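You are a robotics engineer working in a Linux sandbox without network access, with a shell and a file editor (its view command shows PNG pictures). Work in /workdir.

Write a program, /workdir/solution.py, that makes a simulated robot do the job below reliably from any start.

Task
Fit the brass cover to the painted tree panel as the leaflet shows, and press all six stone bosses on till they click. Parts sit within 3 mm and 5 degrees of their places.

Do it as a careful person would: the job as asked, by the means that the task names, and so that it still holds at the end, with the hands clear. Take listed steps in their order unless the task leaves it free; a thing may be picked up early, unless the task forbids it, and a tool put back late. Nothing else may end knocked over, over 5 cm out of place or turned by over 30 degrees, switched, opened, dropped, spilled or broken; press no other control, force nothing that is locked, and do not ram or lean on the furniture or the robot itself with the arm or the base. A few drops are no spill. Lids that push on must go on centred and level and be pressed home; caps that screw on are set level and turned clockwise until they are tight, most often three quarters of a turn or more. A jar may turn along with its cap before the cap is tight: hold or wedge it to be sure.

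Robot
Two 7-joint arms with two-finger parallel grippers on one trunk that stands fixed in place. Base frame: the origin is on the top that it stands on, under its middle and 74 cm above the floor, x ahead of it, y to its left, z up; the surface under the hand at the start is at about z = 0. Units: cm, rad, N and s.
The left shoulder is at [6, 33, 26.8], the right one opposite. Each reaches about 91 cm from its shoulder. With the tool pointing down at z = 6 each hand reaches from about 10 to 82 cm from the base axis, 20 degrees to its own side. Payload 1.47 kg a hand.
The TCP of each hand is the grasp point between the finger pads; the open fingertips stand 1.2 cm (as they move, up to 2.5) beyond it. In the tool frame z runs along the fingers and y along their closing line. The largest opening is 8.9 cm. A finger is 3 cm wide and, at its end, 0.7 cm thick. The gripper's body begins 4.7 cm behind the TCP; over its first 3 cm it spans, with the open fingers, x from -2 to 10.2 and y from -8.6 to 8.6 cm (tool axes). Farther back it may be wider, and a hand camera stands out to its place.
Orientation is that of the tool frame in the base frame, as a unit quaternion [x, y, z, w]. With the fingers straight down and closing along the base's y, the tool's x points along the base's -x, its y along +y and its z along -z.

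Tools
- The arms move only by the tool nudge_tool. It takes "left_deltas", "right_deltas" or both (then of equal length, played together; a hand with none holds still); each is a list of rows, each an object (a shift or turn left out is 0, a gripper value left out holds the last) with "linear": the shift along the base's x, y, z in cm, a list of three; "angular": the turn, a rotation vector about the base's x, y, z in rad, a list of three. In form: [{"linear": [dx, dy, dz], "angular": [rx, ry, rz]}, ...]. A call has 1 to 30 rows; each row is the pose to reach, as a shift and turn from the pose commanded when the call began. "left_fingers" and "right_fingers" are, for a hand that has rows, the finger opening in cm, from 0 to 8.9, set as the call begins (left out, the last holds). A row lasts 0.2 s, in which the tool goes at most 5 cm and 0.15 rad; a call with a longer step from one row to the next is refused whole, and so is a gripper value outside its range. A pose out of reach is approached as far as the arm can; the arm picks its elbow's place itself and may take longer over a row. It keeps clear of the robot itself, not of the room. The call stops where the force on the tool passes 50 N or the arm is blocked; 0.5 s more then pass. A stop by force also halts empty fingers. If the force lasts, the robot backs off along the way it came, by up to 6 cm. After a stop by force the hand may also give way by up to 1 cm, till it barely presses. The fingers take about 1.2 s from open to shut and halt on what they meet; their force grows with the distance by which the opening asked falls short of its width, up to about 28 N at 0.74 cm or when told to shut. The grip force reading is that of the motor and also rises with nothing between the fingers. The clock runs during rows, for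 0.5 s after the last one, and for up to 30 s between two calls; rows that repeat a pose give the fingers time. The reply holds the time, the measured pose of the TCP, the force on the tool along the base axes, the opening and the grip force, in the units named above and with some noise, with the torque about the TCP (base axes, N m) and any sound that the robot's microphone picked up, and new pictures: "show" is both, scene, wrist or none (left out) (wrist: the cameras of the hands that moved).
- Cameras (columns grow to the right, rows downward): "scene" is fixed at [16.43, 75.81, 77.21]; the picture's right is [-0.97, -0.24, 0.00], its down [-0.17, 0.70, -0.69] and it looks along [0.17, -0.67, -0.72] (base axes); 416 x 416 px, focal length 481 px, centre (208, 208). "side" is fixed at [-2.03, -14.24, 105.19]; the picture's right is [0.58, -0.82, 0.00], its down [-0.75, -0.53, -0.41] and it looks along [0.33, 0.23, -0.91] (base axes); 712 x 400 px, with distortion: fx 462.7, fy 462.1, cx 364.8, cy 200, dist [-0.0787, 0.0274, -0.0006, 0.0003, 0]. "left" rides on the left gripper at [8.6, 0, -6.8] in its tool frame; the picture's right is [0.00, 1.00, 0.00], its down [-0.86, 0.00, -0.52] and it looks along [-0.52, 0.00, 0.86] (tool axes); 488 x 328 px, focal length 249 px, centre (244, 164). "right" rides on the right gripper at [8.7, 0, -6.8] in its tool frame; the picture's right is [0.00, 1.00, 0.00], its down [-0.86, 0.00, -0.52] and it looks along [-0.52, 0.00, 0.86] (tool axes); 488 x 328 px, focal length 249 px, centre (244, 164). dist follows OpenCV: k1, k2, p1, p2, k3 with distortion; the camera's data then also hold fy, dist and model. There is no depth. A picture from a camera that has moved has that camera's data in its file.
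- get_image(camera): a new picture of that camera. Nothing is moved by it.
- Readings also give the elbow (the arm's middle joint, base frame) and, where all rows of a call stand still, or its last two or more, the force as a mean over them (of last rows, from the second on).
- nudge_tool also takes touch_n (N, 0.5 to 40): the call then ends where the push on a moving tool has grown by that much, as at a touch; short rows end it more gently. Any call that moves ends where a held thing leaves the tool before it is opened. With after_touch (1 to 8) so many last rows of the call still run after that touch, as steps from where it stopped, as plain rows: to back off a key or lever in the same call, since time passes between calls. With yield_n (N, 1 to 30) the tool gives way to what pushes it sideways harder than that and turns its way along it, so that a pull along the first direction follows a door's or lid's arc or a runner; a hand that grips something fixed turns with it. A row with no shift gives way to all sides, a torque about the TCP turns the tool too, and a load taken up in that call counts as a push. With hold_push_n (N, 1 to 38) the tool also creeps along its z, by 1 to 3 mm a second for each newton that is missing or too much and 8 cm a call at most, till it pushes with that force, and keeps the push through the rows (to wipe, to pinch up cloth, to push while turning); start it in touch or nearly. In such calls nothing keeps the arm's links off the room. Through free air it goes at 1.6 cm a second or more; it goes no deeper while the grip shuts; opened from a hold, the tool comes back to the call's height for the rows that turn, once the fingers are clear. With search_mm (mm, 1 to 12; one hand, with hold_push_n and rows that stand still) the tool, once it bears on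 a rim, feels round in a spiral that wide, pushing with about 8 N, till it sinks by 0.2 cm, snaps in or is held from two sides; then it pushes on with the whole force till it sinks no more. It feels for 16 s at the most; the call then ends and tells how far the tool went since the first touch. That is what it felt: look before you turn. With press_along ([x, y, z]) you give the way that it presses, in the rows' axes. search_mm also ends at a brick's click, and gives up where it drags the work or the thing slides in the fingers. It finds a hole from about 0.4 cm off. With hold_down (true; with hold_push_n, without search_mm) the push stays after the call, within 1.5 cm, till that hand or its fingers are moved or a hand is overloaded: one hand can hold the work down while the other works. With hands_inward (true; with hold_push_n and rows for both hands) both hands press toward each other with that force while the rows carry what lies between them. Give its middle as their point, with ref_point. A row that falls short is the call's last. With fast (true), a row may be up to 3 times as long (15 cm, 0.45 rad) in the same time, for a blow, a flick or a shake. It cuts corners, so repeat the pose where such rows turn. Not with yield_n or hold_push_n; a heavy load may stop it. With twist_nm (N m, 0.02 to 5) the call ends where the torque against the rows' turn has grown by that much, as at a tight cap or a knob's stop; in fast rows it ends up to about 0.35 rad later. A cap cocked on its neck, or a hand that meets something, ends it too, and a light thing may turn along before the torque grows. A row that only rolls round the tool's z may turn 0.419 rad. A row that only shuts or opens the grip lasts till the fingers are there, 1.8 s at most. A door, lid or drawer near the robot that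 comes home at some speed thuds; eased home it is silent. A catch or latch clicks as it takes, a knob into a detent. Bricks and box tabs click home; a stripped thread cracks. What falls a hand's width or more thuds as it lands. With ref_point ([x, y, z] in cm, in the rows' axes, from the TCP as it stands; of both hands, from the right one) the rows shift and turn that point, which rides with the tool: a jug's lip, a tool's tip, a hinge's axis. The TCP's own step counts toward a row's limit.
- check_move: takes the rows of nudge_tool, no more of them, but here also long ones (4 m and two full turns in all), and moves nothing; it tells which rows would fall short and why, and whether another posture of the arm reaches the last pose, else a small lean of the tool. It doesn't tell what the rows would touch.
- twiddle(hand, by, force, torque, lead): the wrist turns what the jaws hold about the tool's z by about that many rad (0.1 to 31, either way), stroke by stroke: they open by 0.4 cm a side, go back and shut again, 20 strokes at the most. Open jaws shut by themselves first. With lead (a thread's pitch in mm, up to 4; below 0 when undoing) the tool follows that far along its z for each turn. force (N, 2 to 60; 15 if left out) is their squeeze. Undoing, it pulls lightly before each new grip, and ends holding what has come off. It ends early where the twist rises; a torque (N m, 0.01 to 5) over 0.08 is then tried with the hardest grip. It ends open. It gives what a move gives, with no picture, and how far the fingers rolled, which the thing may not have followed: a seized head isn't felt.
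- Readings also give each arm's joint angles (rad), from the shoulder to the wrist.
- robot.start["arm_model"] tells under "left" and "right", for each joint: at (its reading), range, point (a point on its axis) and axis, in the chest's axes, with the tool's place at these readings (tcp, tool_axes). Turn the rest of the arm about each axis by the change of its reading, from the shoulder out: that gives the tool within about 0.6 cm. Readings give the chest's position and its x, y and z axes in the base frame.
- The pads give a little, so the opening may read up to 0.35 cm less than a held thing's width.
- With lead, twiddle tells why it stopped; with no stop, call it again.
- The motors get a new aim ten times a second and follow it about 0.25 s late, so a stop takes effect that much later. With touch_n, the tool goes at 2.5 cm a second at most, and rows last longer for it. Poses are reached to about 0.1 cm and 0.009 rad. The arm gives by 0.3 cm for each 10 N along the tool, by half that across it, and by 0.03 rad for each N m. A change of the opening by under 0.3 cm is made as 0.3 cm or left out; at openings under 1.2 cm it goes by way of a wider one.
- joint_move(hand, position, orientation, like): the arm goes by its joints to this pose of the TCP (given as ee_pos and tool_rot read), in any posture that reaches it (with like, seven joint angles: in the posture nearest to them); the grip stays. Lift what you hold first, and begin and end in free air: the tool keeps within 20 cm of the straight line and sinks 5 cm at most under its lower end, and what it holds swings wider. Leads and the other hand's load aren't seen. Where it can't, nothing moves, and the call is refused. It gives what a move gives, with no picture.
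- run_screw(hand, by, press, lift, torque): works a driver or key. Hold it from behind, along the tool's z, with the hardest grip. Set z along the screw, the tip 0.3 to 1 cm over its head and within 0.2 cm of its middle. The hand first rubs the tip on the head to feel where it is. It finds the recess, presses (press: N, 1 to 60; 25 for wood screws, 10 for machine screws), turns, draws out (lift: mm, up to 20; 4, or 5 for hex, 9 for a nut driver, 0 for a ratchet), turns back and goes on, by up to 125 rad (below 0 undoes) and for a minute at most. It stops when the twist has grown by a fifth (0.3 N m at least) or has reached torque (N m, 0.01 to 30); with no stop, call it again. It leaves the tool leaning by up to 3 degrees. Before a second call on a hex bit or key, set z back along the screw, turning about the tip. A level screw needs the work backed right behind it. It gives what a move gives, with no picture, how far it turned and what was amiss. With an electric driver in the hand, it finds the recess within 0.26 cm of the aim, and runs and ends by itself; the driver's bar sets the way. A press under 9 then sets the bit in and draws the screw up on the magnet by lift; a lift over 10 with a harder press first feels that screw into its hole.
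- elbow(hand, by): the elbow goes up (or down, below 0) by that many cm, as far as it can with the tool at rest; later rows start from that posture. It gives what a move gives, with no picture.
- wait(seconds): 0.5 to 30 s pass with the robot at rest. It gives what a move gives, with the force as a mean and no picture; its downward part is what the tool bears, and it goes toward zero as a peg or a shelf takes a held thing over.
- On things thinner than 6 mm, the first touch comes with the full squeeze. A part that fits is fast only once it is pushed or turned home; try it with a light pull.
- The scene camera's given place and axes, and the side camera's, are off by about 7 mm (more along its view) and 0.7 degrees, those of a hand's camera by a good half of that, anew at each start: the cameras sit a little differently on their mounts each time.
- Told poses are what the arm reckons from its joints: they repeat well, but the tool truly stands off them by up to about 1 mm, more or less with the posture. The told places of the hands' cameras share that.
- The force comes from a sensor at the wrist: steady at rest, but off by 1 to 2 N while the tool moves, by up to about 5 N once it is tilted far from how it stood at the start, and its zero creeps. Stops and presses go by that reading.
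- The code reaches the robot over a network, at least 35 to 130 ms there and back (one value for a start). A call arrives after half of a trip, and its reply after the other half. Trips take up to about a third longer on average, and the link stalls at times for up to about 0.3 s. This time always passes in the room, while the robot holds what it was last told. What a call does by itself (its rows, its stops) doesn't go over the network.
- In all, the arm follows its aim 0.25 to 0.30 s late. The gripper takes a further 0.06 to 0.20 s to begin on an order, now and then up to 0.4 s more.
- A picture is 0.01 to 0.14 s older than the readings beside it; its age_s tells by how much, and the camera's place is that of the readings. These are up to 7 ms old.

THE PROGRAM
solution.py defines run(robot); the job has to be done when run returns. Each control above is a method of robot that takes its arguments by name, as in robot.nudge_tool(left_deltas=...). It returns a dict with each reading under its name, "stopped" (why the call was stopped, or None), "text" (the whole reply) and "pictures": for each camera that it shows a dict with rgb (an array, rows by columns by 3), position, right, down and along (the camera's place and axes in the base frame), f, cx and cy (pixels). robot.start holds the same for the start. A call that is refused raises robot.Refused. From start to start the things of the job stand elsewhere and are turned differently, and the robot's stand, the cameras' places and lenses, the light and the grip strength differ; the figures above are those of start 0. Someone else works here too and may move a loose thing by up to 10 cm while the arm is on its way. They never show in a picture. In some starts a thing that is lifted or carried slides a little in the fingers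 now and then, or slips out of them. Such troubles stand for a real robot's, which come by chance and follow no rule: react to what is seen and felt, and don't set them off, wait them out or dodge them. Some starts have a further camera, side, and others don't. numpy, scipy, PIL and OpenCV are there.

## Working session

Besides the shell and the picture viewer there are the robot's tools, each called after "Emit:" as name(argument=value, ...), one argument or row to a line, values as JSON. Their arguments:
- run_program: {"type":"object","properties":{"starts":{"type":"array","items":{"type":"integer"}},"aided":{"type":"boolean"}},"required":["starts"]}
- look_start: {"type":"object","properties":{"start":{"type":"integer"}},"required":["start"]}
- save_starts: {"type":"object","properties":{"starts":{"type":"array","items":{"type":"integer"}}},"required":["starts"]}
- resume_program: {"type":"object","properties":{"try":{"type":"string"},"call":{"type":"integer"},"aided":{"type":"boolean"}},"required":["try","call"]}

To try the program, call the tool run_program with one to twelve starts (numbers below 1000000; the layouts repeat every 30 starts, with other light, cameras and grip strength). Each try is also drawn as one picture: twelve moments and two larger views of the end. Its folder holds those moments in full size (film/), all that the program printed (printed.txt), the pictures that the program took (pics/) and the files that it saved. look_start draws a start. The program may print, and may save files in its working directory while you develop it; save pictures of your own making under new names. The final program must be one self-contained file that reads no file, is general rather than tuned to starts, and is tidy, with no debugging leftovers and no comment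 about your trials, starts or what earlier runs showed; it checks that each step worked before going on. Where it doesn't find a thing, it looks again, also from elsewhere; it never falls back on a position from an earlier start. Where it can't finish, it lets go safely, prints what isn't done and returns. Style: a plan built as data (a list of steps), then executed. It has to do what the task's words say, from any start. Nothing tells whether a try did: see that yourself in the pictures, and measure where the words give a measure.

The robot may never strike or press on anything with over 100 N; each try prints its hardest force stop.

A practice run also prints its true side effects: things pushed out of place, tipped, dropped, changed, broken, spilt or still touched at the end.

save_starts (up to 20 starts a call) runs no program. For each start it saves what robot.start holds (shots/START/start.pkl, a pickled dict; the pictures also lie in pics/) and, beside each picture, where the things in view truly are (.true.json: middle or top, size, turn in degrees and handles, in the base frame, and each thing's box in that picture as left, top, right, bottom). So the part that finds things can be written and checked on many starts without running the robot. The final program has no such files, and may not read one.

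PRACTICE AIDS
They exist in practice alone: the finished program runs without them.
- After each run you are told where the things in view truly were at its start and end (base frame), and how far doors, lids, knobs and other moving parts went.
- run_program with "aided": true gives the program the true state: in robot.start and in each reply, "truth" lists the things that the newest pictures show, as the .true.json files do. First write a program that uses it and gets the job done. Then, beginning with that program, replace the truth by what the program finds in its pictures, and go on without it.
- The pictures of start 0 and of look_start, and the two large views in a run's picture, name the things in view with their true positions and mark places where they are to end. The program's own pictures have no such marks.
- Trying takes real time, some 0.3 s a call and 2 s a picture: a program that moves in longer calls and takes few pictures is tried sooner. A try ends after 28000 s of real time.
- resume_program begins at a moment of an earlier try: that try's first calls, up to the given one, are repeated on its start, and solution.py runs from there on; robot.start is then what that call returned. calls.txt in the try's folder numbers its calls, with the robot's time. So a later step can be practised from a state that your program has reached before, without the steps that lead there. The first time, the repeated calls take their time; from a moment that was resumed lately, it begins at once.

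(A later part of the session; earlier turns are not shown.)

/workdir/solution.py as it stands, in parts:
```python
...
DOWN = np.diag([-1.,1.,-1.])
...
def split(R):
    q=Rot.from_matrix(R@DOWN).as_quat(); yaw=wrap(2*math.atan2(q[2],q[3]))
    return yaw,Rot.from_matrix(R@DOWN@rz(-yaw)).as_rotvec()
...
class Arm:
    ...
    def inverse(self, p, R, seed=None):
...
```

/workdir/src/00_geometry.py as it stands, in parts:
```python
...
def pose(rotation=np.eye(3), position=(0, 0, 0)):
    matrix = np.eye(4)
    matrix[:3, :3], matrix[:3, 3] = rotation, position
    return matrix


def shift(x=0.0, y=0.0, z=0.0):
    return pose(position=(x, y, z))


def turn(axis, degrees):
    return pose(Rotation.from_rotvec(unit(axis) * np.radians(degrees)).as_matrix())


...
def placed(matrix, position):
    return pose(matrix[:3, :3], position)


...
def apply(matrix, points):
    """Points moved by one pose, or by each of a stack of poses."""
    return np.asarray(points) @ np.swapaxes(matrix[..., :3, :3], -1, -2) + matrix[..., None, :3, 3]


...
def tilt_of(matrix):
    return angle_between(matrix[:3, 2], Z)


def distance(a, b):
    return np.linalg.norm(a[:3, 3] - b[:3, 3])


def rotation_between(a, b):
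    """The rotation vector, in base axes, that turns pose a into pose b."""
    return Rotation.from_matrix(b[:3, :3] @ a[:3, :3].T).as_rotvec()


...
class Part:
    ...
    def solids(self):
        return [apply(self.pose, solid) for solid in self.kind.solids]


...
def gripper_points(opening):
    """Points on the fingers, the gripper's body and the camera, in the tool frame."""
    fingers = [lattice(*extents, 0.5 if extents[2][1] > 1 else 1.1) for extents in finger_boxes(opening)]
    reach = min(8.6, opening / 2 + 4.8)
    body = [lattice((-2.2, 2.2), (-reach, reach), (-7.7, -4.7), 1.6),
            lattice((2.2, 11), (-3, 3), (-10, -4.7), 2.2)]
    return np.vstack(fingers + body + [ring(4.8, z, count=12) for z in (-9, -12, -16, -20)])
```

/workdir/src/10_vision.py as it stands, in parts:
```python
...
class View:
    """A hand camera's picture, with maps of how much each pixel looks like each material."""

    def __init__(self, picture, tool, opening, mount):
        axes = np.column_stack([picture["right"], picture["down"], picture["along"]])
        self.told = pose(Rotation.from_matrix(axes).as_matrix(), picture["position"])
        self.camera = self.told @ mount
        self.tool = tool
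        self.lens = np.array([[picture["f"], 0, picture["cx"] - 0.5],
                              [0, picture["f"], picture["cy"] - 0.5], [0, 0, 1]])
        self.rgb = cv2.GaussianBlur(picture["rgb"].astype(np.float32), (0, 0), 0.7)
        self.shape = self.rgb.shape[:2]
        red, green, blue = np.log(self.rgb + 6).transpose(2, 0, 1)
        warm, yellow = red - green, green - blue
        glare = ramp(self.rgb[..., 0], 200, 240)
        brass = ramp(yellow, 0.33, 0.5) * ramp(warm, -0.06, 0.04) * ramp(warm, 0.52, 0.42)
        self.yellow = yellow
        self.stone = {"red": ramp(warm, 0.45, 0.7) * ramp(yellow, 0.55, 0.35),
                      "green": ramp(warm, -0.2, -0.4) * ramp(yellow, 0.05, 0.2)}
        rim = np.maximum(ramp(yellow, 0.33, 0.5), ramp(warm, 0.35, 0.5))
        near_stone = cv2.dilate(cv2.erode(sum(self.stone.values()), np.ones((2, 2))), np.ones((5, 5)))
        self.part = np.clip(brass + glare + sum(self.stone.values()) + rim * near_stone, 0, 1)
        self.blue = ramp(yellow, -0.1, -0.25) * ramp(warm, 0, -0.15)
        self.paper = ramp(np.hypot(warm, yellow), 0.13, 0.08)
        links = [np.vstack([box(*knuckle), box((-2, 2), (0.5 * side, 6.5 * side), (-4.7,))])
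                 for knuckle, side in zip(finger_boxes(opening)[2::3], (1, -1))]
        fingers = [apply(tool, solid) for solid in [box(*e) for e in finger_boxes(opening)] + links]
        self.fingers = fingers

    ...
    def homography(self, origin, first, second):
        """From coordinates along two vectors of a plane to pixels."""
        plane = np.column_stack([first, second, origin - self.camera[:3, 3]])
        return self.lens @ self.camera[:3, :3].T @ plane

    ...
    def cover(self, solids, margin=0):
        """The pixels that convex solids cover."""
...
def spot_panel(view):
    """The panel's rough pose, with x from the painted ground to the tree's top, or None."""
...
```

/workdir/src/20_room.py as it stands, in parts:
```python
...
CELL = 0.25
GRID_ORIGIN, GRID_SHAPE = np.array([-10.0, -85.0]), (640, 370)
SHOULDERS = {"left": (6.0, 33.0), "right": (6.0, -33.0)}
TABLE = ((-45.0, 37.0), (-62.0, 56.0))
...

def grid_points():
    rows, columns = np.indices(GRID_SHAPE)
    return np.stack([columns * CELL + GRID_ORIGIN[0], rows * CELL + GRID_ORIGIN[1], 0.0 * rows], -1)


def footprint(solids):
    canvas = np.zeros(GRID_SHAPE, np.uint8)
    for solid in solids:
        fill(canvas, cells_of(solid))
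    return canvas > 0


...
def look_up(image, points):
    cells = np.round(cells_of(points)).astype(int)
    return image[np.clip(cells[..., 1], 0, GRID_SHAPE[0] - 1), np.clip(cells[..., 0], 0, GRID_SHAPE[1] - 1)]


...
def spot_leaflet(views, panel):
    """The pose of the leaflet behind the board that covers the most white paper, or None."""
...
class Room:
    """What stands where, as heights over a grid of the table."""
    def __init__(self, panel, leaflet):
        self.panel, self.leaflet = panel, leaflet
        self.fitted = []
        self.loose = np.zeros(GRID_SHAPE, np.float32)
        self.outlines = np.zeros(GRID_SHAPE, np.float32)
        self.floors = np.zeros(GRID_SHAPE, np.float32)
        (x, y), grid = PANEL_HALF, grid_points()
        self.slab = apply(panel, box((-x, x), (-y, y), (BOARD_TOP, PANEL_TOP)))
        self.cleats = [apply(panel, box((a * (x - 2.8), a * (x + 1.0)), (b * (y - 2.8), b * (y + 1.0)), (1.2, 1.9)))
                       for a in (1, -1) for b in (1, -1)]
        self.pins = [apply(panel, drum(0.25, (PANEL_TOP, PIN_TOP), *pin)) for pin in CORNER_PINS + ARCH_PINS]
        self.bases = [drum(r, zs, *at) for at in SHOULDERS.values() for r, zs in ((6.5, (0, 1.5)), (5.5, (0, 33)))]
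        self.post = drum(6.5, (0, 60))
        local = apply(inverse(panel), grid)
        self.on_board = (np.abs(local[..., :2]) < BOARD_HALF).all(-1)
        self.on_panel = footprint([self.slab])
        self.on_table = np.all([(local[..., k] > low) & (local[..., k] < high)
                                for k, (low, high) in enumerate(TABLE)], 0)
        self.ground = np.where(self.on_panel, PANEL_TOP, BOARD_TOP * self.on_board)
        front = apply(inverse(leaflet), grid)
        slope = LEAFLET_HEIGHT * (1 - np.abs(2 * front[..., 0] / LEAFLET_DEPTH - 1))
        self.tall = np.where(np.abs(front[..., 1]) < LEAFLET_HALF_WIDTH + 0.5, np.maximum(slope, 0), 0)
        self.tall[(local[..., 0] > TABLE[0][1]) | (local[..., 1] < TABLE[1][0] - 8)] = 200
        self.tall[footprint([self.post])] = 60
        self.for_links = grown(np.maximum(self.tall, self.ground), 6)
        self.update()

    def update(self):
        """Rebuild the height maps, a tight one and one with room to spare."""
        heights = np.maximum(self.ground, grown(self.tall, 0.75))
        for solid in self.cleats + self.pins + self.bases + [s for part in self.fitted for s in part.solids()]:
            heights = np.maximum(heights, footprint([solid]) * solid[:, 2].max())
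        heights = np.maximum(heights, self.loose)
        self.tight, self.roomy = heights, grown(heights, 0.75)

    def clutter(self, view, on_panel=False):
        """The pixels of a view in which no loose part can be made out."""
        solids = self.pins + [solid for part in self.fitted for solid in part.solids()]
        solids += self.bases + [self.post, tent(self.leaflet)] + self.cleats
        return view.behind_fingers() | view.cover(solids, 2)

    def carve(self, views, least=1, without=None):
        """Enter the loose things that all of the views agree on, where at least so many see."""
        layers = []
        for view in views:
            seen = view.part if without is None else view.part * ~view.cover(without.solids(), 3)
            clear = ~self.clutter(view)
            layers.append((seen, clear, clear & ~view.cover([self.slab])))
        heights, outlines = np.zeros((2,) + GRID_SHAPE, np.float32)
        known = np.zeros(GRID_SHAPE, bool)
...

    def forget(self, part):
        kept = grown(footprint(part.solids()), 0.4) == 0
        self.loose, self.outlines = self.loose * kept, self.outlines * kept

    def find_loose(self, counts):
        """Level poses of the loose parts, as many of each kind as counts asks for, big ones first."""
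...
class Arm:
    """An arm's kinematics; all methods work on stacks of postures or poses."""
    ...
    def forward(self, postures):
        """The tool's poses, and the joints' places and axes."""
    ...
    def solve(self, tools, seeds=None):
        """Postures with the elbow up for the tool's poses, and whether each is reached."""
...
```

```bash
cd /workdir; python3 - <<'E'
import re
s=open('src/20_room.py').read()
a=s.index('    def carve('); b=s.index('    def forget(')
s=s[:a]+'''    def carve(self, views, without=None):
        """Enter the loose things on which the views agree, where at least two of them see."""
        levels = np.arange(0.5, 5.6, 0.6)
        sums, counts = np.zeros((2, len(levels)) + GRID_SHAPE, np.float32)
        for view in views:
            seen = view.part if without is None else view.part * ~view.cover(without.solids(), 3)
            clear = ~self.clutter(view)
            beside_panel = clear & ~view.cover([self.slab])
            sideways = np.linalg.norm(GRID[..., :2] - view.camera[:2, 3], axis=-1)
            for k, level in enumerate(levels):
                to_pixels = view.homography(np.r_[GRID_ORIGIN, level], CELL * X, CELL * Y)
                value, valid = (cv2.warpPerspective(image.astype(np.float32), to_pixels, GRID_SHAPE[::-1],
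                                                    flags=cv2.INTER_LINEAR | cv2.WARP_INVERSE_MAP)
                                for image in (seen, clear if level > PANEL_TOP else beside_panel))
                valid = (valid > 0.99) & (sideways < 1.3 * (view.camera[2, 3] - level))
                sums[k] += value * valid
                counts[k] += valid
        levels = levels[:, None, None]
        counted = (counts >= 2) & self.on_table & (levels > self.ground) & (levels < self.ground + 2)
        shares = sums * counted / np.maximum(counts, 1)
        heights = ((shares > 0.66) * (levels + 0.7)).max(0)
        heights *= cv2.morphologyEx((heights > 0).astype(np.uint8), cv2.MORPH_OPEN, np.ones((2, 2)))
        self.loose = np.where(counted.any(0), heights, self.loose)
        self.outlines = np.where(counted.any(0), shares.max(0), self.outlines)
        if without is not None:
            self.forget(without)
        self.update()

'''+s[b:]
a=s.index('def grid_points'); b=s.index('def footprint')
s=s[:a]+s[b:]
s=s.replace('''SHOULDERS = {''','''GRID = np.dstack([np.dstack(np.indices(GRID_SHAPE)[::-1]) * CELL + GRID_ORIGIN, np.zeros(GRID_SHAPE)])
SHOULDERS = {''')
s=s.replace('(x, y), grid = PANEL_HALF, grid_points()','x, y = PANEL_HALF').replace('inverse(panel), grid)','inverse(panel), GRID)').replace('inverse(leaflet), grid)','inverse(leaflet), GRID)')
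s=s.replace("        self.floors = np.zeros(GRID_SHAPE, np.float32)\n","").replace("def clutter(self, view, on_panel=False)","def clutter(self, view)")
open('src/20_room.py','w').write(s)
E
cat > src/30_hand.py <<'E'


class Setback(Exception):
    """Something went wrong that a fresh attempt may put right."""


class Link:
    """The robot, its latest readings and the sounds heard since they were last cleared."""

    def __init__(self, robot):
        self.robot, self.reading, self.sounds = robot, robot.start, []

    def call(self, control, **arguments):
        try:
            reply = getattr(self.robot, control)(**arguments)
        except self.robot.Refused as refusal:
            raise Setback(f"{control} was refused: {refusal}") from refusal
        if "time" in reply:
            self.reading = reply
        return reply


class Hand:
    """One arm with its gripper and camera. Its poses are in the frame that both hands share."""

    def __init__(self, link, side):
        self.link, self.side = link, side
        self.arm = Arm(link.robot.start, side)
        self.other = self.room = self.held = None
        self.mount, self.offset = np.eye(4), np.eye(4)
        self.aim = self.tool

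    def read(self, name):
        return np.array(self.link.reading[f"{self.side}_{name}"], float)

    @property
    def tool(self):
        return self.offset @ pose(Rotation.from_quat(self.read("tool_rot")).as_matrix(), self.read("ee_pos"))

    @property
    def posture(self):
        return self.read("joint angles")

    @property
    def opening(self):
        return float(self.read("gripper_width"))

    def view(self, picture=None):
        picture = picture or self.link.call("get_image", camera=self.side)["pictures"][self.side]
        return View(picture, self.tool, self.opening, self.offset, self.mount)

    def parking(self):
        outward = 20 if self.side == "left" else -20
        return shift(*SHOULDERS[self.side], 42) @ turn(Z, outward) @ shift(31) @ turn(Z, 180) @ DOWN

    def links_clear(self, postures, other_posture=None):
        """Whether the arm, in each posture, keeps off the room and off the other arm."""
        links = self.arm.links(postures)
        other_posture = self.other.posture if other_posture is None else other_posture
        others = self.other.arm.links(other_posture[None])[0]
        clear = np.linalg.norm(links[:, 3:, None] - others, axis=-1).min((1, 2)) > 12
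        if self.room:
            outer = links[:, 6:-3]
            clear &= (outer[..., 2] - 5.5 > look_up(self.room.for_links, outer)).all(1)
        return clear

    def way_is_clear(self, start, end):
        """Whether the joints can go evenly from one posture to another."""
        count = int(np.abs(end - start).max() / 0.07) + 3
        postures = np.linspace(start, end, count)[1:-1]
        if not self.links_clear(postures).all():
            return False
        if self.room is None:
            return True
        points = gripper_points(self.opening)
        if self.held:
            points = np.vstack([points, apply(self.held.pose, self.held.kind.points)])
        points = apply(self.arm.forward(postures)[0], points)
        return (points[..., 2] - look_up(self.room.roomy, points)).min() > 0.4

    def travel(self, goal):
        """Go by the joints to a pose in free air, over higher stations where the way is not clear."""
        def raised(tool, height):
            inward = (30 - tool[0, 3]) * 0.4
            return shift(inward, 0, max(0, height - tool[2, 3])) @ tool

        here = self.tool
        routes = [[]] + [[raised(end, height) for end in ends] for height in (17, 24, 36)
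                         for ends in ([goal], [here], [here, goal])]
        routes += [[raised(here, 30), self.parking(), raised(goal, 30)], [self.parking()]]
        for route in routes:
            stations = np.array(route + [goal])
            postures, reached = self.arm.solve(stations)
            if reached.all() and all(map(self.way_is_clear, [self.posture, *postures], postures)):
                break
        else:
            raise Setback(f"the {self.side} hand finds no clear way")
        for station, posture in zip(stations, postures):
            told = inverse(self.offset) @ station
            self.link.call("joint_move", hand=self.side, position=told[:3, 3].tolist(),
                           orientation=Rotation.from_matrix(told[:3, :3]).as_quat().tolist(), like=posture.tolist())
            if not self.arrived(station):
                raise Setback(f"the {self.side} hand was stopped on its way: {self.link.reading['stopped']}")

    def slide(self, goal, pace=3.0, rests=0, opening=None, **options):
        """Go straight to a pose by so many cm a row. Tells whether the hand got there unhindered."""
        start, end = inverse(self.offset) @ self.aim, inverse(self.offset) @ goal
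        move, rotation = end[:3, 3] - start[:3, 3], rotation_between(start, end)
        count = int(np.clip(np.ceil(max(np.linalg.norm(move) / pace, np.linalg.norm(rotation) / 0.1)), 1, 30 - rests))
        shares = np.minimum(np.arange(1, count + rests + 1) / count, 1)
        options[f"{self.side}_deltas"] = [{"linear": (share * move).tolist(), "angular": (share * rotation).tolist()}
                                          for share in shares]
        if opening is not None:
            options[f"{self.side}_fingers"] = float(opening)
        self.link.call("nudge_tool", **options)
        return self.arrived(goal)

    def arrived(self, goal):
        there = distance(self.tool, goal) < 0.5 and np.linalg.norm(rotation_between(self.tool, goal)) < 0.04
        there = there and not self.link.reading["stopped"]
        self.aim = goal if there else self.tool
        return there

    def set_fingers(self, opening):
        self.slide(self.aim, opening=opening)
E
python3 - <<'E'
s=open('/workdir/src/10_vision.py').read()
s=s.replace("def __init__(self, picture, tool, opening, mount):","def __init__(self, picture, tool, opening, offset, mount):")
s=s.replace('''        self.camera = self.told @ mount
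        self.tool = tool
''','''        self.camera = offset @ self.told @ mount
        self.tool = tool
''')
open('/workdir/src/10_vision.py','w').write(s)
E
cat > src/50_work.py <<'E'


# ---------------------------------------------------------------- the work

def sight(orientation, target, height, side=0.0, ahead=0.44):
    """The tool pose whose camera has a target in the clear part of its picture."""
    return placed(orientation, target) @ shift(ahead * height - 8.6, -side * height, 6.8 - height)


class Worker:
    def __init__(self, robot):
        self.link = Link(robot)
        self.left, self.right = self.hands = [Hand(self.link, side) for side in ("left", "right")]
        self.left.other, self.right.other = self.right, self.left
        self.room = None
        self.loose_counts = {}

    def nearer_hand(self, point):
        return self.left if point[1] > self.room.panel[1, 3] else self.right

    def make_way_for(self, hand):
        if distance(hand.other.tool, hand.other.parking()) > 2:
            hand.other.travel(hand.other.parking())

    def find_panel(self):
        """Find the panel and the leaflet, and calibrate both cameras on the panel."""
        views = [hand.view(self.link.robot.start["pictures"][hand.side]) for hand in self.hands]
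        self.make_way_for(self.left)
        for x, y in ((32, 0), (32, 22), (36, -12), (42, 8)):
            self.left.travel(sight(turn(Z, 180) @ turn(Y, 31) @ DOWN, (x, y, 0), 38, ahead=0.6))
            views.append(self.left.view())
            panel = spot_panel(views[-1])
            leaflet = None if panel is None else spot_leaflet(views, panel)
            if leaflet is not None:
                break
        else:
            raise Setback("the panel and the leaflet are not in sight")
        self.room = self.left.room = self.right.room = Room(panel, leaflet)
        panels = [self.calibrate(hand) for hand in self.hands]
        self.room = self.left.room = self.right.room = Room(panels[0], leaflet)
        self.right.offset = panels[0] @ inverse(panels[1])
        self.right.aim = self.right.offset @ self.right.aim

    def calibrate(self, hand):
        self.make_way_for(hand)
        views, sense = [], 1 if hand is self.left else -1
        for yaw, height, side in ((90, 19, 0), (130, 28, 0.2), (180, 20, 0), (230, 28, -0.2), (270, 19, 0)):
            orientation = turn(Z, sense * yaw) @ DOWN
            hand.travel(sight(orientation, self.room.panel[:3, 3] + PANEL_TOP * Z, height, side, 0.52))
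            views.append(hand.view())
        mount, panel, misfit = calibrate(views, self.room.panel)
        if misfit > 0.6:
            raise Setback("the panel's edges do not fit the pictures")
        hand.mount = mount
        return panel

    def look_round(self, target, height, hands, yaws=range(0, 360, 30), sides=(0.38, -0.38)):
        """Views of a point from each of some sides, by the first hand that can take them with ease."""
        for hand in hands:
            stances = [(turn(Z, yaw) @ turn(Y, pitch) @ DOWN, abs(pitch) / 12)
                       for pitch in (0, 15, -15, 30) for yaw in yaws]
            tools = np.array([sight(orientation, target, height, side) for orientation, _ in stances for side in sides])
            postures, fine = hand.arm.solve(tools)
            points = apply(tools, gripper_points(hand.opening))
            fine &= (points[..., 2] - look_up(self.room.roomy, points)).min(1) > 1
            fine &= hand.links_clear(postures, hand.other.arm.solve(hand.other.parking()[None])[0][0])
            effort = 0.3 * np.abs(postures - hand.posture).max(1) + 2 * np.maximum(-postures[:, 1] - 0.8, 0)
            costs = np.where(fine, effort, np.inf).reshape(len(stances), -1).mean(1) + [c for _, c in stances]
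            if np.isfinite(costs.min()):
                self.make_way_for(hand)
                views = []
                for tool in tools.reshape(len(stances), -1, 4, 4)[costs.argmin()]:
                    hand.travel(tool)
                    views.append(hand.view())
                return views
        raise Setback("no hand can look there")

    def survey(self, height=34):
        """Map the loose things on the whole table."""
        views = []
        order = sorted(self.hands, key=lambda hand: distance(hand.tool, hand.parking()), reverse=True)
        for hand in order:
            sense = 1 if hand is self.left else -1
            for x, y in ((8, 12), (8, 36), (-12, 36), (-12, 12)):
                target = apply(self.room.panel, [(x, sense * y, 0)])[0]
                views += self.look_round(target, height, [hand, hand.other], sides=(0,))
        self.room.carve(views)
        return views
E
cat > build.sh <<'E'
#!/bin/bash
cd /workdir
cat src/*.py > solution.py
if [ -n "$1" ]; then cat dev/debug.py >> solution.py; fi
if [ -n "$2" ]; then cat dev/$2.py >> solution.py; fi
python3 -m py_compile solution.py && wc -l solution.py
E
chmod +x build.sh
cat > dev/debug.py <<'E'


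# ======== DEV ONLY ========
import pickle as _pk, time as _tm, traceback as _tb
np.set_printoptions(suppress=True, linewidth=200, precision=2)
_LOG = {'views': [], 'fits': []}
_T0 = _tm.time()
def _say(*a):
    print(*a, flush=True)
def _desc(T):
    return '%s yaw %.1f tilt %.1f' % (np.round(T[:3, 3], 2), np.degrees(np.arctan2(T[1, 0], T[0, 0])), tilt_of(T))
_oview = Hand.view
def _view(self, picture=None):
    truth = None
    if picture is None:
        r = self.link.call("get_image", camera=self.side); picture = r["pictures"][self.side]; truth = r.get('truth')
    v = _oview(self, picture)
    v.index = len(_LOG['views'])
    _LOG['views'].append(dict(side=self.side, jpg=cv2.imencode('.png', picture['rgb'])[1], pic={k: x for k, x in picture.items() if k != 'rgb'}, tool=self.tool, opening=self.opening, offset=self.offset, mount=self.mount, truth=truth, time=self.link.reading['time']))
    return v
Hand.view = _view
_ocall = Link.call
_N = [0]
def _call(self, control, **k):
    _N[0] += 1
    r = _ocall(self, control, **k)
    if control != 'get_image' and 'time' in r:
        side = k.get('hand') or ('left' if 'left_deltas' in k else 'right' if 'right_deltas' in k else _call.side)
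        _call.side = side
        opts = {a: (round(b, 2) if isinstance(b, float) else b) for a, b in k.items() if a not in ('left_deltas', 'right_deltas', 'position', 'orientation', 'like', 'hand')}
        extra = [l for l in r['text'].split('\n') if not l.startswith(('left', 'right', 'time', 'chest', 'head'))]
        _say('   .%d t%.0f %s %s %s -> %s F%s w%.2f %s' % (_N[0], r['time'], control[:5], side[0], opts or '', r[side + '_ee_pos'], r[side + '_wrist_force'], r[side + '_gripper_width'], ' | '.join(e[:150] for e in extra)))
    return r
_call.side = 'left'
Link.call = _call
_ocal = calibrate
def calibrate(views, panel):
    m, p, e = _ocal(views, panel)
    _say('CAL mount', np.round(m[:3, 3], 3), np.round(np.degrees(Rotation.from_matrix(m[:3, :3]).as_rotvec()), 2), 'panel', np.round(p[:2, 3], 3), '%.2f' % np.degrees(np.arctan2(p[1, 0], p[0, 0])), 'misfit %.3f' % e)
    return m, p, e
_oroom = Room.__init__
def _room(self, panel, leaflet):
    _oroom(self, panel, leaflet); _LOG['panel'] = panel; _LOG['leaflet'] = leaflet
    _say('ROOM panel', _desc(panel), 'leaflet', _desc(leaflet))
Room.__init__ = _room
_ofit = fit_outline
_DEPTH = [0]
def fit_outline(kind, guess, views, *a, **k):
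    p = _ofit(kind, guess, views, *a, **k)
    if not _DEPTH[0]:
        _LOG['fits'].append(dict(how='fit', kind=kind.name, guess=guess, views=[v.index for v in views], pose=p.pose, misfit=p.misfit))
        _say(' FIT#%d' % (len(_LOG['fits']) - 1), kind.name, [v.index for v in views], _desc(p.pose), 'moved', np.round((inverse(guess) @ p.pose)[:3, 3], 2), np.round(np.degrees(rotation_between(np.eye(4), inverse(guess) @ p.pose)), 1), 'misfit %.3f' % p.misfit)
    return p
_orec = recognise
def recognise(kind, rough, views, *a):
    _DEPTH[0] += 1; t = _tm.time()
    p = _orec(kind, rough, views, *a)
    _DEPTH[0] -= 1
    _LOG['fits'].append(dict(how='rec', kind=kind.name, guess=rough, views=[v.index for v in views], pose=p.pose, misfit=p.misfit))
    _say(' REC#%d' % (len(_LOG['fits']) - 1), kind.name, [v.index for v in views], _desc(p.pose), 'misfit %.3f' % p.misfit, '%.1fs' % (_tm.time() - t))
    return p
def _wrap(body):
    def wrapped(robot):
        try:
            body(robot)
        except Exception:
            _say(_tb.format_exc())
        _pk.dump(_LOG, open('log.pkl', 'wb'))
        _say('real %.0f s, cpu %.0f s' % (_tm.time() - _T0, _tm.process_time()))
    return wrapped
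if 'run' in globals():
    run = _wrap(run)
E
cat > dev/t_look.py <<'E'
def _t(robot):
    w = Worker(robot)
    w.find_panel()
    views = w.survey()
    _LOG['survey'] = [v.index for v in views]
    found = w.room.find_loose({LONG_STRIP: 2, SHORT_STRIP: 2, ARCH: 1, RED_BOSS: 4, GREEN_BOSS: 2})
    for p in found: _say('FOUND', p.kind.name, _desc(p.pose), '%.2f' % p.misfit)
    for p in sorted(found, key=lambda p: p.pose[1, 3]):
        h = w.nearer_hand(p.pose[:3, 3])
        yaw = np.degrees(np.arctan2(p.pose[1, 0], p.pose[0, 0]))
        try:
            vs = w.look_round(p.pose[:3, 3], max(17, 9 + 1.5 * p.kind.half_length), [h, h.other], *([[yaw + a for a in (0, 180, 20, 200, -20, 160)]] if p.kind.form == 'strip' else []))
        except Setback as e:
            _say('SETBACK', e); continue
        for kind in ([RED_BOSS, GREEN_BOSS] if p.kind.form == 'boss' else [p.kind]):
            recognise(kind, p.pose, vs, [w.room.clutter(v) for v in vs])
    _say('done')
run = _wrap(_t)
E
./build.sh dev t_look
```

```text
1001 solution.py
```

Emit:
run_program(
  starts=[0],
)

```text
start 0: the program ran to its end; ended at 99 s after 87 calls; force stops 0; side effects: none; picture: runs/006_start0/film.png
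truly, at the start (base frame, cm): long brass strip middle [35.6, 11.6, 1.8], turned -180.0 degrees; long brass strip middle [35.2, 23.6, 1.8], turned 163.0 degrees; short brass strip middle [42.9, -16.9, 1.8], turned -156.0 degrees; short brass strip middle [35.3, -30.5, 1.8], turned -23.0 degrees; brass arch middle [21.2, -19.4, 1.6], turned 167.0 degrees; red stone boss middle [42.4, 43.4, 1.0], turned -23.0 degrees; red stone boss middle [19.6, 16.2, 1.4], turned -136.0 degrees; red stone boss middle [19.7, 32.8, 1.4], turned 155.0 degrees; red stone boss middle [46.3, 33.9, 2.2], turned 117.0 degrees; green stone boss middle [18.2, 24.6, 0.9], turned 76.0 degrees; green stone boss middle [26.1, 41.3, 1.0], turned 174.0 degrees; painted tree panel middle [35.9, 0.0, 3.5], turned -90.0 degrees; brass cover work board middle [35.9, 0.0, 1.0], turned -90.0 degrees; brass cover leaflet middle [61.9, 0.0, 13.3], turned -90.0 degrees
truly, at the end (base frame, cm): long brass strip middle [35.6, 11.6, 1.8], turned -180.0 degrees; long brass strip middle [35.2, 23.6, 1.8], turned 163.0 degrees; short brass strip middle [42.9, -16.9, 1.8], turned -156.0 degrees; short brass strip middle [35.3, -30.5, 1.8], turned -23.0 degrees; brass arch middle [21.2, -19.4, 1.6], turned 167.0 degrees; red stone boss middle [42.4, 43.4, 1.0], turned -23.0 degrees; red stone boss middle [19.6, 16.2, 1.4], turned -136.0 degrees; red stone boss middle [19.7, 32.8, 1.4], turned 155.0 degrees; red stone boss middle [46.3, 33.9, 2.2], turned 117.0 degrees; green stone boss middle [18.2, 24.6, 0.9], turned 76.0 degrees; green stone boss middle [26.1, 41.3, 1.0], turned 174.0 degrees; brass cover leaflet middle [61.9, 0.0, 13.3], turned -90.0 degrees; painted tree panel middle [35.9, 0.0, 3.5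], turned -90.0 degrees; brass cover work board middle [35.9, 0.0, 1.0], turned -90.0 degrees
2 tilt 5.4 misfit 0.019 0.3s
   .55 t66 joint r  -> [34.97, -43.73, 42.03] F[0.1, 0.1, 0.2] w8.88 
   .56 t68 joint l  -> [34.69, 19.3, 16.15] F[0.1, 0.0, 0.0] w8.88 
   .58 t69 joint l  -> [34.69, 3.11, 16.14] F[0.0, -0.3, -0.1] w8.88 
 REC#3 short brass strip [27, 28] [35.65 11.71  1.9 ] yaw 0.1 tilt 10.4 misfit 0.056 0.3s
   .60 t71 joint l  -> [21.31, 22.7, 10.68] F[0.4, -0.1, 0.0] w8.88 
   .62 t72 joint l  -> [21.24, 9.79, 10.7] F[0.0, -0.1, -0.1] w8.88 
 REC#4 red stone boss [29, 30] [19.81 16.37  1.21] yaw -179.5 tilt 33.6 misfit 0.066 0.2s
 REC#5 green stone boss [29, 30] [19.76 16.37  1.29] yaw -0.4 tilt 91.8 misfit 0.085 0.2s
   .64 t74 joint l  -> [36.67, 33.13, 19.2] F[-0.1, -0.1, -0.2] w8.88 
   .66 t77 joint l  -> [38.32, 14.82, 19.15] F[0.3, 0.0, -0.1] w8.88 
 REC#6 long brass strip [31, 32] [35.26 23.72  1.88] yaw 163.2 tilt 1.6 misfit 0.026 0.3s
   .68 t80 joint l  -> [23.11, 29.55, 10.73] F[0.0, -0.2, -0.2] w8.88 
   .70 t81 joint l  -> [16.68, 18.31, 10.76] F[0.2, 0.1, -0.2] w8.88 
 REC#7 red stone boss [33, 34] [18.49 24.83  1.05] yaw 166.3 tilt 81.7 misfit 0.206 0.2s
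 REC#8 green stone boss [33, 34] [18.46 24.82  1.03] yaw 0.0 tilt 137.7 misfit 0.015 0.2s
   .72 t84 joint l  -> [21.59, 39.4, 10.75] F[0.3, -0.1, -0.1] w8.88 
   .74 t86 joint l  -> [21.63, 26.48, 10.75] F[0.2, 0.0, 0.2] w8.88 
 REC#9 red stone boss [35, 36] [20.05 32.97  1.25] yaw -179.2 tilt 57.4 misfit 0.085 0.2s
 REC#10 green stone boss [35, 36] [19.85 32.96  1.23] yaw 0.1 tilt 143.8 misfit 0.100 0.2s
   .76 t88 joint l  -> [42.26, 39.01, 12.02] F[0.2, 0.1, 0.2] w8.88 
   .78 t90 joint l  -> [48.67, 27.94, 11.96] F[0.2, -0.2, 0.0] w8.88 
 REC#11 red stone boss [37, 38] [46.35 34.05  1.97] yaw -179.2 tilt 3.8 misfit 0.092 0.2s
 REC#12 green stone boss [37, 38] [46.31 34.01  1.84] yaw -0.2 tilt 126.2 misfit 0.128 0.2s
   .80 t92 joint l  -> [21.37, 46.15, 10.72] F[0.4, 0.3, 0.0] w8.88 
   .82 t94 joint l  -> [32.58, 39.64, 10.73] F[0.0, -0.1, -0.1] w8.88 
 REC#13 red stone boss [39, 40] [26.15 41.37  0.71] yaw 34.7 tilt 99.5 misfit 0.148 0.2s
 REC#14 green stone boss [39, 40] [26.17 41.45  0.8 ] yaw 0.0 tilt 2.2 misfit 0.045 0.1s
   .84 t96 joint l  -> [36.12, 45.71, 10.78] F[0.1, 0.1, -0.1] w8.88 
   .86 t98 joint l  -> [47.3, 39.41, 10.78] F[0.3, 0.0, -0.1] w8.88 
 REC#15 red stone boss [41, 42] [42.42 43.5   1.43] yaw 89.4 tilt 130.1 misfit 0.029 0.2s
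 REC#16 green stone boss [41, 42] [42.38 43.5   1.46] yaw 69.1 tilt 111.4 misfit 0.136 0.2s
done
real 81 s, cpu 8 s
```

```bash
cd /workdir && cat build.sh && ls -la . src dev runs && cat src/00_geometry.py
```

```text
#!/bin/bash
cd /workdir
cat src/*.py > solution.py
if [ -n "$1" ]; then cat dev/debug.py >> solution.py; fi
if [ -n "$2" ]; then cat dev/$2.py >> solution.py; fi
python3 -m py_compile solution.py && wc -l solution.py
.:
total 3332
drwxr-xr-x  9 agent agent    4096 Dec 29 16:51 .
drwxr-xr-x 22 root  root     4096 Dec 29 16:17 ..
drwxr-xr-x  2 agent agent    4096 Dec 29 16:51 __pycache__
-rwxr-xr-x  1 agent agent     217 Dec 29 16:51 build.sh
drwxr-xr-x  2 agent agent    4096 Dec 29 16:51 dev
drwxr-xr-x  2 agent agent    4096 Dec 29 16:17 pics
drwxr-xr-x  6 agent agent    4096 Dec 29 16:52 runs
drwxr-xr-x 32 agent agent    4096 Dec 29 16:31 shots
-rw-r--r--  1 agent agent   47831 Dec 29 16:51 solution.py
drwxr-xr-x  2 agent agent    4096 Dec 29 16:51 src
drwxr-xr-x  3 agent agent    4096 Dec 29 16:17 start0
-rw-r--r--  1 agent agent     540 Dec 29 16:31 tr.py
-rw-r--r--  1 agent agent 1053476 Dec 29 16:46 v.png
-rw-r--r--  1 agent agent 2255082 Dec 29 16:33 v2.png

dev:
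total 36
drwxr-xr-x 2 agent agent 4096 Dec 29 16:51 .
drwxr-xr-x 9 agent agent 4096 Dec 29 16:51 ..
-rw-r--r-- 1 agent agent 2881 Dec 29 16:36 base.py
-rw-r--r-- 1 agent agent 3803 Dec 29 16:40 cal0.py
-rw-r--r-- 1 agent agent 1763 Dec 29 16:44 cal1.py
-rw-r--r-- 1 agent agent 3668 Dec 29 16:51 debug.py
-rw-r--r-- 1 agent agent 1405 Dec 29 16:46 dims.py
-rw-r--r-- 1 agent agent 2499 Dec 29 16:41 kin.py
-rw-r--r-- 1 agent agent  927 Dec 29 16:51 t_look.py

runs:
total 24
drwxr-xr-x 6 agent agent 4096 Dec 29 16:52 .
drwxr-xr-x 9 agent agent 4096 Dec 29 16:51 ..
drwxr-xr-x 4 agent agent 4096 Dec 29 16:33 003_start10
drwxr-xr-x 4 agent agent 4096 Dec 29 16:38 004_start10
drwxr-xr-x 4 agent agent 4096 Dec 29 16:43 005_start10
drwxr-xr-x 4 agent agent 4096 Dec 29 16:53 006_start0

src:
total 64
drwxr-xr-x 2 agent agent  4096 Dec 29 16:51 .
drwxr-xr-x 9 agent agent  4096 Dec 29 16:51 ..
-rw-r--r-- 1 agent agent  6632 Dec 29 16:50 00_geometry.py
-rw-r--r-- 1 agent agent 13888 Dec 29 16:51 10_vision.py
-rw-r--r-- 1 agent agent 12568 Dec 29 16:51 20_room.py
-rw-r--r-- 1 agent agent  5639 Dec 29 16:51 30_hand.py
-rw-r--r-- 1 agent agent  4509 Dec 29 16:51 50_work.py
"""Fit the brass cover to the painted tree panel and press the six stone bosses on.

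Each hand calibrates its camera on the panel's edges. Parts are found by laying their
outlines over the hand cameras' pictures. A part that lies tipped or awkwardly is first
set down flat on the board. Lengths are in cm, forces in N, poses are 4 x 4 matrices.
"""
import itertools
from dataclasses import dataclass

import cv2
import numpy as np
from scipy.ndimage import map_coordinates
from scipy.optimize import least_squares
from scipy.spatial.transform import Rotation


# ---------------------------------------------------------------- poses and shapes

X, Y, Z = np.eye(3)


def pose(rotation=np.eye(3), position=(0, 0, 0)):
    matrix = np.eye(4)
    matrix[:3, :3], matrix[:3, 3] = rotation, position
    return matrix


def shift(x=0.0, y=0.0, z=0.0):
    return pose(position=(x, y, z))


def turn(axis, degrees):
    return pose(Rotation.from_rotvec(unit(axis) * np.radians(degrees)).as_matrix())


def twist(vector):
    """The small motion given by three shifts and a rotation vector."""
    return pose(Rotation.from_rotvec(vector[3:]).as_matrix(), vector[:3])


def placed(matrix, position):
    return pose(matrix[:3, :3], position)


def inverse(matrix):
    return np.linalg.inv(matrix)


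def apply(matrix, points):
    """Points moved by one pose, or by each of a stack of poses."""
    return np.asarray(points) @ np.swapaxes(matrix[..., :3, :3], -1, -2) + matrix[..., None, :3, 3]


def unit(vector):
    return np.asarray(vector, float) / np.linalg.norm(vector)


def wrap(angle):
    return (angle + np.pi) % (2 * np.pi) - np.pi


def angle_between(a, b):
    return np.degrees(np.arccos(np.clip(unit(a) @ unit(b), -1, 1)))


def tilt_of(matrix):
    return angle_between(matrix[:3, 2], Z)


def distance(a, b):
    return np.linalg.norm(a[:3, 3] - b[:3, 3])


def rotation_between(a, b):
    """The rotation vector, in base axes, that turns pose a into pose b."""
    return Rotation.from_matrix(b[:3, :3] @ a[:3, :3].T).as_rotvec()


def righted(matrix, degrees=None):
    """The pose turned about its own origin towards upright, by so much or all the way."""
    axis = np.cross(matrix[:3, 2], Z)
    axis = axis if np.linalg.norm(axis) > 1e-6 else matrix[:3, 1]
    return placed(turn(axis, tilt_of(matrix) if degrees is None else degrees) @ matrix, matrix[:3, 3])


def ramp(values, low, high):
    return np.clip((values - low) / (high - low), 0, 1)


def box(xs, ys, zs):
    return np.array(list(itertools.product(xs, ys, zs)), float)


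def ring(radius, z, x=0.0, y=0.0, count=24):
    angles = np.linspace(0, 2 * np.pi, count, endpoint=False)
    return np.column_stack([x + radius * np.cos(angles), y + radius * np.sin(angles), np.full(count, z)])


def drum(radius, zs, x=0.0, y=0.0):
    return np.vstack([ring(radius, z, x, y) for z in zs])


def lattice(xs, ys, zs, pitch):
    """Points that fill a box."""
    return box(*(np.linspace(a, b, int(np.ceil(abs(b - a) / pitch)) + 1) for a, b in (xs, ys, zs)))


# ---------------------------------------------------------------- the kit

BOARD_TOP, PANEL_TOP, PIN_TOP = 1.2, 3.6, 5.7
BOARD_HALF, PANEL_HALF = (15.0, 40.0), (10.1, 8.1)
CORNER_PINS = [(8.9, 6.9), (8.9, -6.9), (-8.9, 6.9), (-8.9, -6.9)]
ARCH_PINS = [(1.8, 3.6), (1.8, -3.6)]
PLATE = 1.2
COLLAR = 1.3
LEAFLET_HALF_WIDTH, LEAFLET_DEPTH, LEAFLET_HEIGHT = 21.0, 19.3, 26.5


@dataclass(eq=False)
class Kind:
    """A kind of part: convex brass pieces about its origin, with z up as it is fitted."""
    name: str
    form: str
    pieces: list
    half_length: float
    stone: np.ndarray = None
    colour: str = None

    def __post_init__(self):
        self.solids = self.pieces + ([] if self.stone is None else [self.stone])
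        self.vertices = np.vstack(self.solids)
        between = [(a + (b - a) * np.linspace(0, 1, 21)[:, None])
                   for piece in self.pieces if self.form == "strip" for a, b in zip(piece[:4], piece[4:])]
        self.points = np.vstack([self.vertices] + between)


def strip(name, half, laps):
    across = (-1.2, 1.2)
    body = box((2.4 - half, half - 2.4), across, (-PLATE / 2, PLATE / 2))
    return Kind(name, "strip", [body, box((-half, half), across, laps)], half)


def arch():
    faces = (-PLATE / 2, PLATE / 2)
    angles = np.radians(np.linspace(-76, 76, 10))
    band = [np.array([(r * np.cos(a), r * np.sin(a), z) for a in ends for r in (2.87, 4.38) for z in faces])
            for ends in zip(angles, angles[1:])]
    return Kind("brass arch", "arch", band + [drum(1.1, faces, y=y) for _, y in ARCH_PINS], 4.7)


def boss(colour, radius):
    collar = np.vstack([drum(radius, (-COLLAR / 2, COLLAR / 2 - 0.12)), ring(radius - 0.12, COLLAR / 2)])
    dome = np.vstack([ring(0.7 * radius * np.cos(a), COLLAR / 2 + 0.6 * np.sin(a))
                      for a in np.radians([0, 25, 50, 75])])
    return Kind(colour + " stone boss", "boss", [collar], radius, dome, colour)


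LONG_STRIP = strip("long brass strip", 10.1, (-PLATE / 2, 0))
SHORT_STRIP = strip("short brass strip", 8.1, (0, PLATE / 2))
ARCH = arch()
RED_BOSS, GREEN_BOSS = boss("red", 1.15), boss("green", 0.95)
PEARL_ANGLES = np.radians(np.linspace(-67, 67, 9))


@dataclass(eq=False)
class Part:
    kind: Kind
    pose: np.ndarray
    misfit: float = 0.0

    def solids(self):
        return [apply(self.pose, solid) for solid in self.kind.solids]


# ---------------------------------------------------------------- the gripper

DOWN = pose(np.diag([-1.0, 1.0, -1.0]))
WIDE_OPEN = 8.9


def fingertip(opening):
    """How far the fingertips stand beyond the TCP."""
    return np.interp(opening, [0, 1.5, 2.2, 3, 4, 6, 8.9], [2.45, 2.55, 2.54, 2.49, 2.42, 2.12, 1.22])


def finger_boxes(opening):
    """Extents of the fingertips, the fingers and their knuckles in the tool frame."""
    tip, half = fingertip(opening), opening / 2
    sections = [(1.5, 0.7, tip - 1.8, tip), (1.6, 1.25, tip - 3.8, tip - 1.8), (1.8, 2.3, -4.7, tip - 3.8)]
    return [((-x, x), (side * half, side * (half + thick)), (back, front))
            for side in (1, -1) for x, thick, back, front in sections]


def gripper_points(opening):
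    """Points on the fingers, the gripper's body and the camera, in the tool frame."""
    fingers = [lattice(*extents, 0.5 if extents[2][1] > 1 else 1.1) for extents in finger_boxes(opening)]
    reach = min(8.6, opening / 2 + 4.8)
    body = [lattice((-2.2, 2.2), (-reach, reach), (-7.7, -4.7), 1.6),
            lattice((2.2, 11), (-3, 3), (-10, -4.7), 2.2)]
    return np.vstack(fingers + body + [ring(4.8, z, count=12) for z in (-9, -12, -16, -20)])
```

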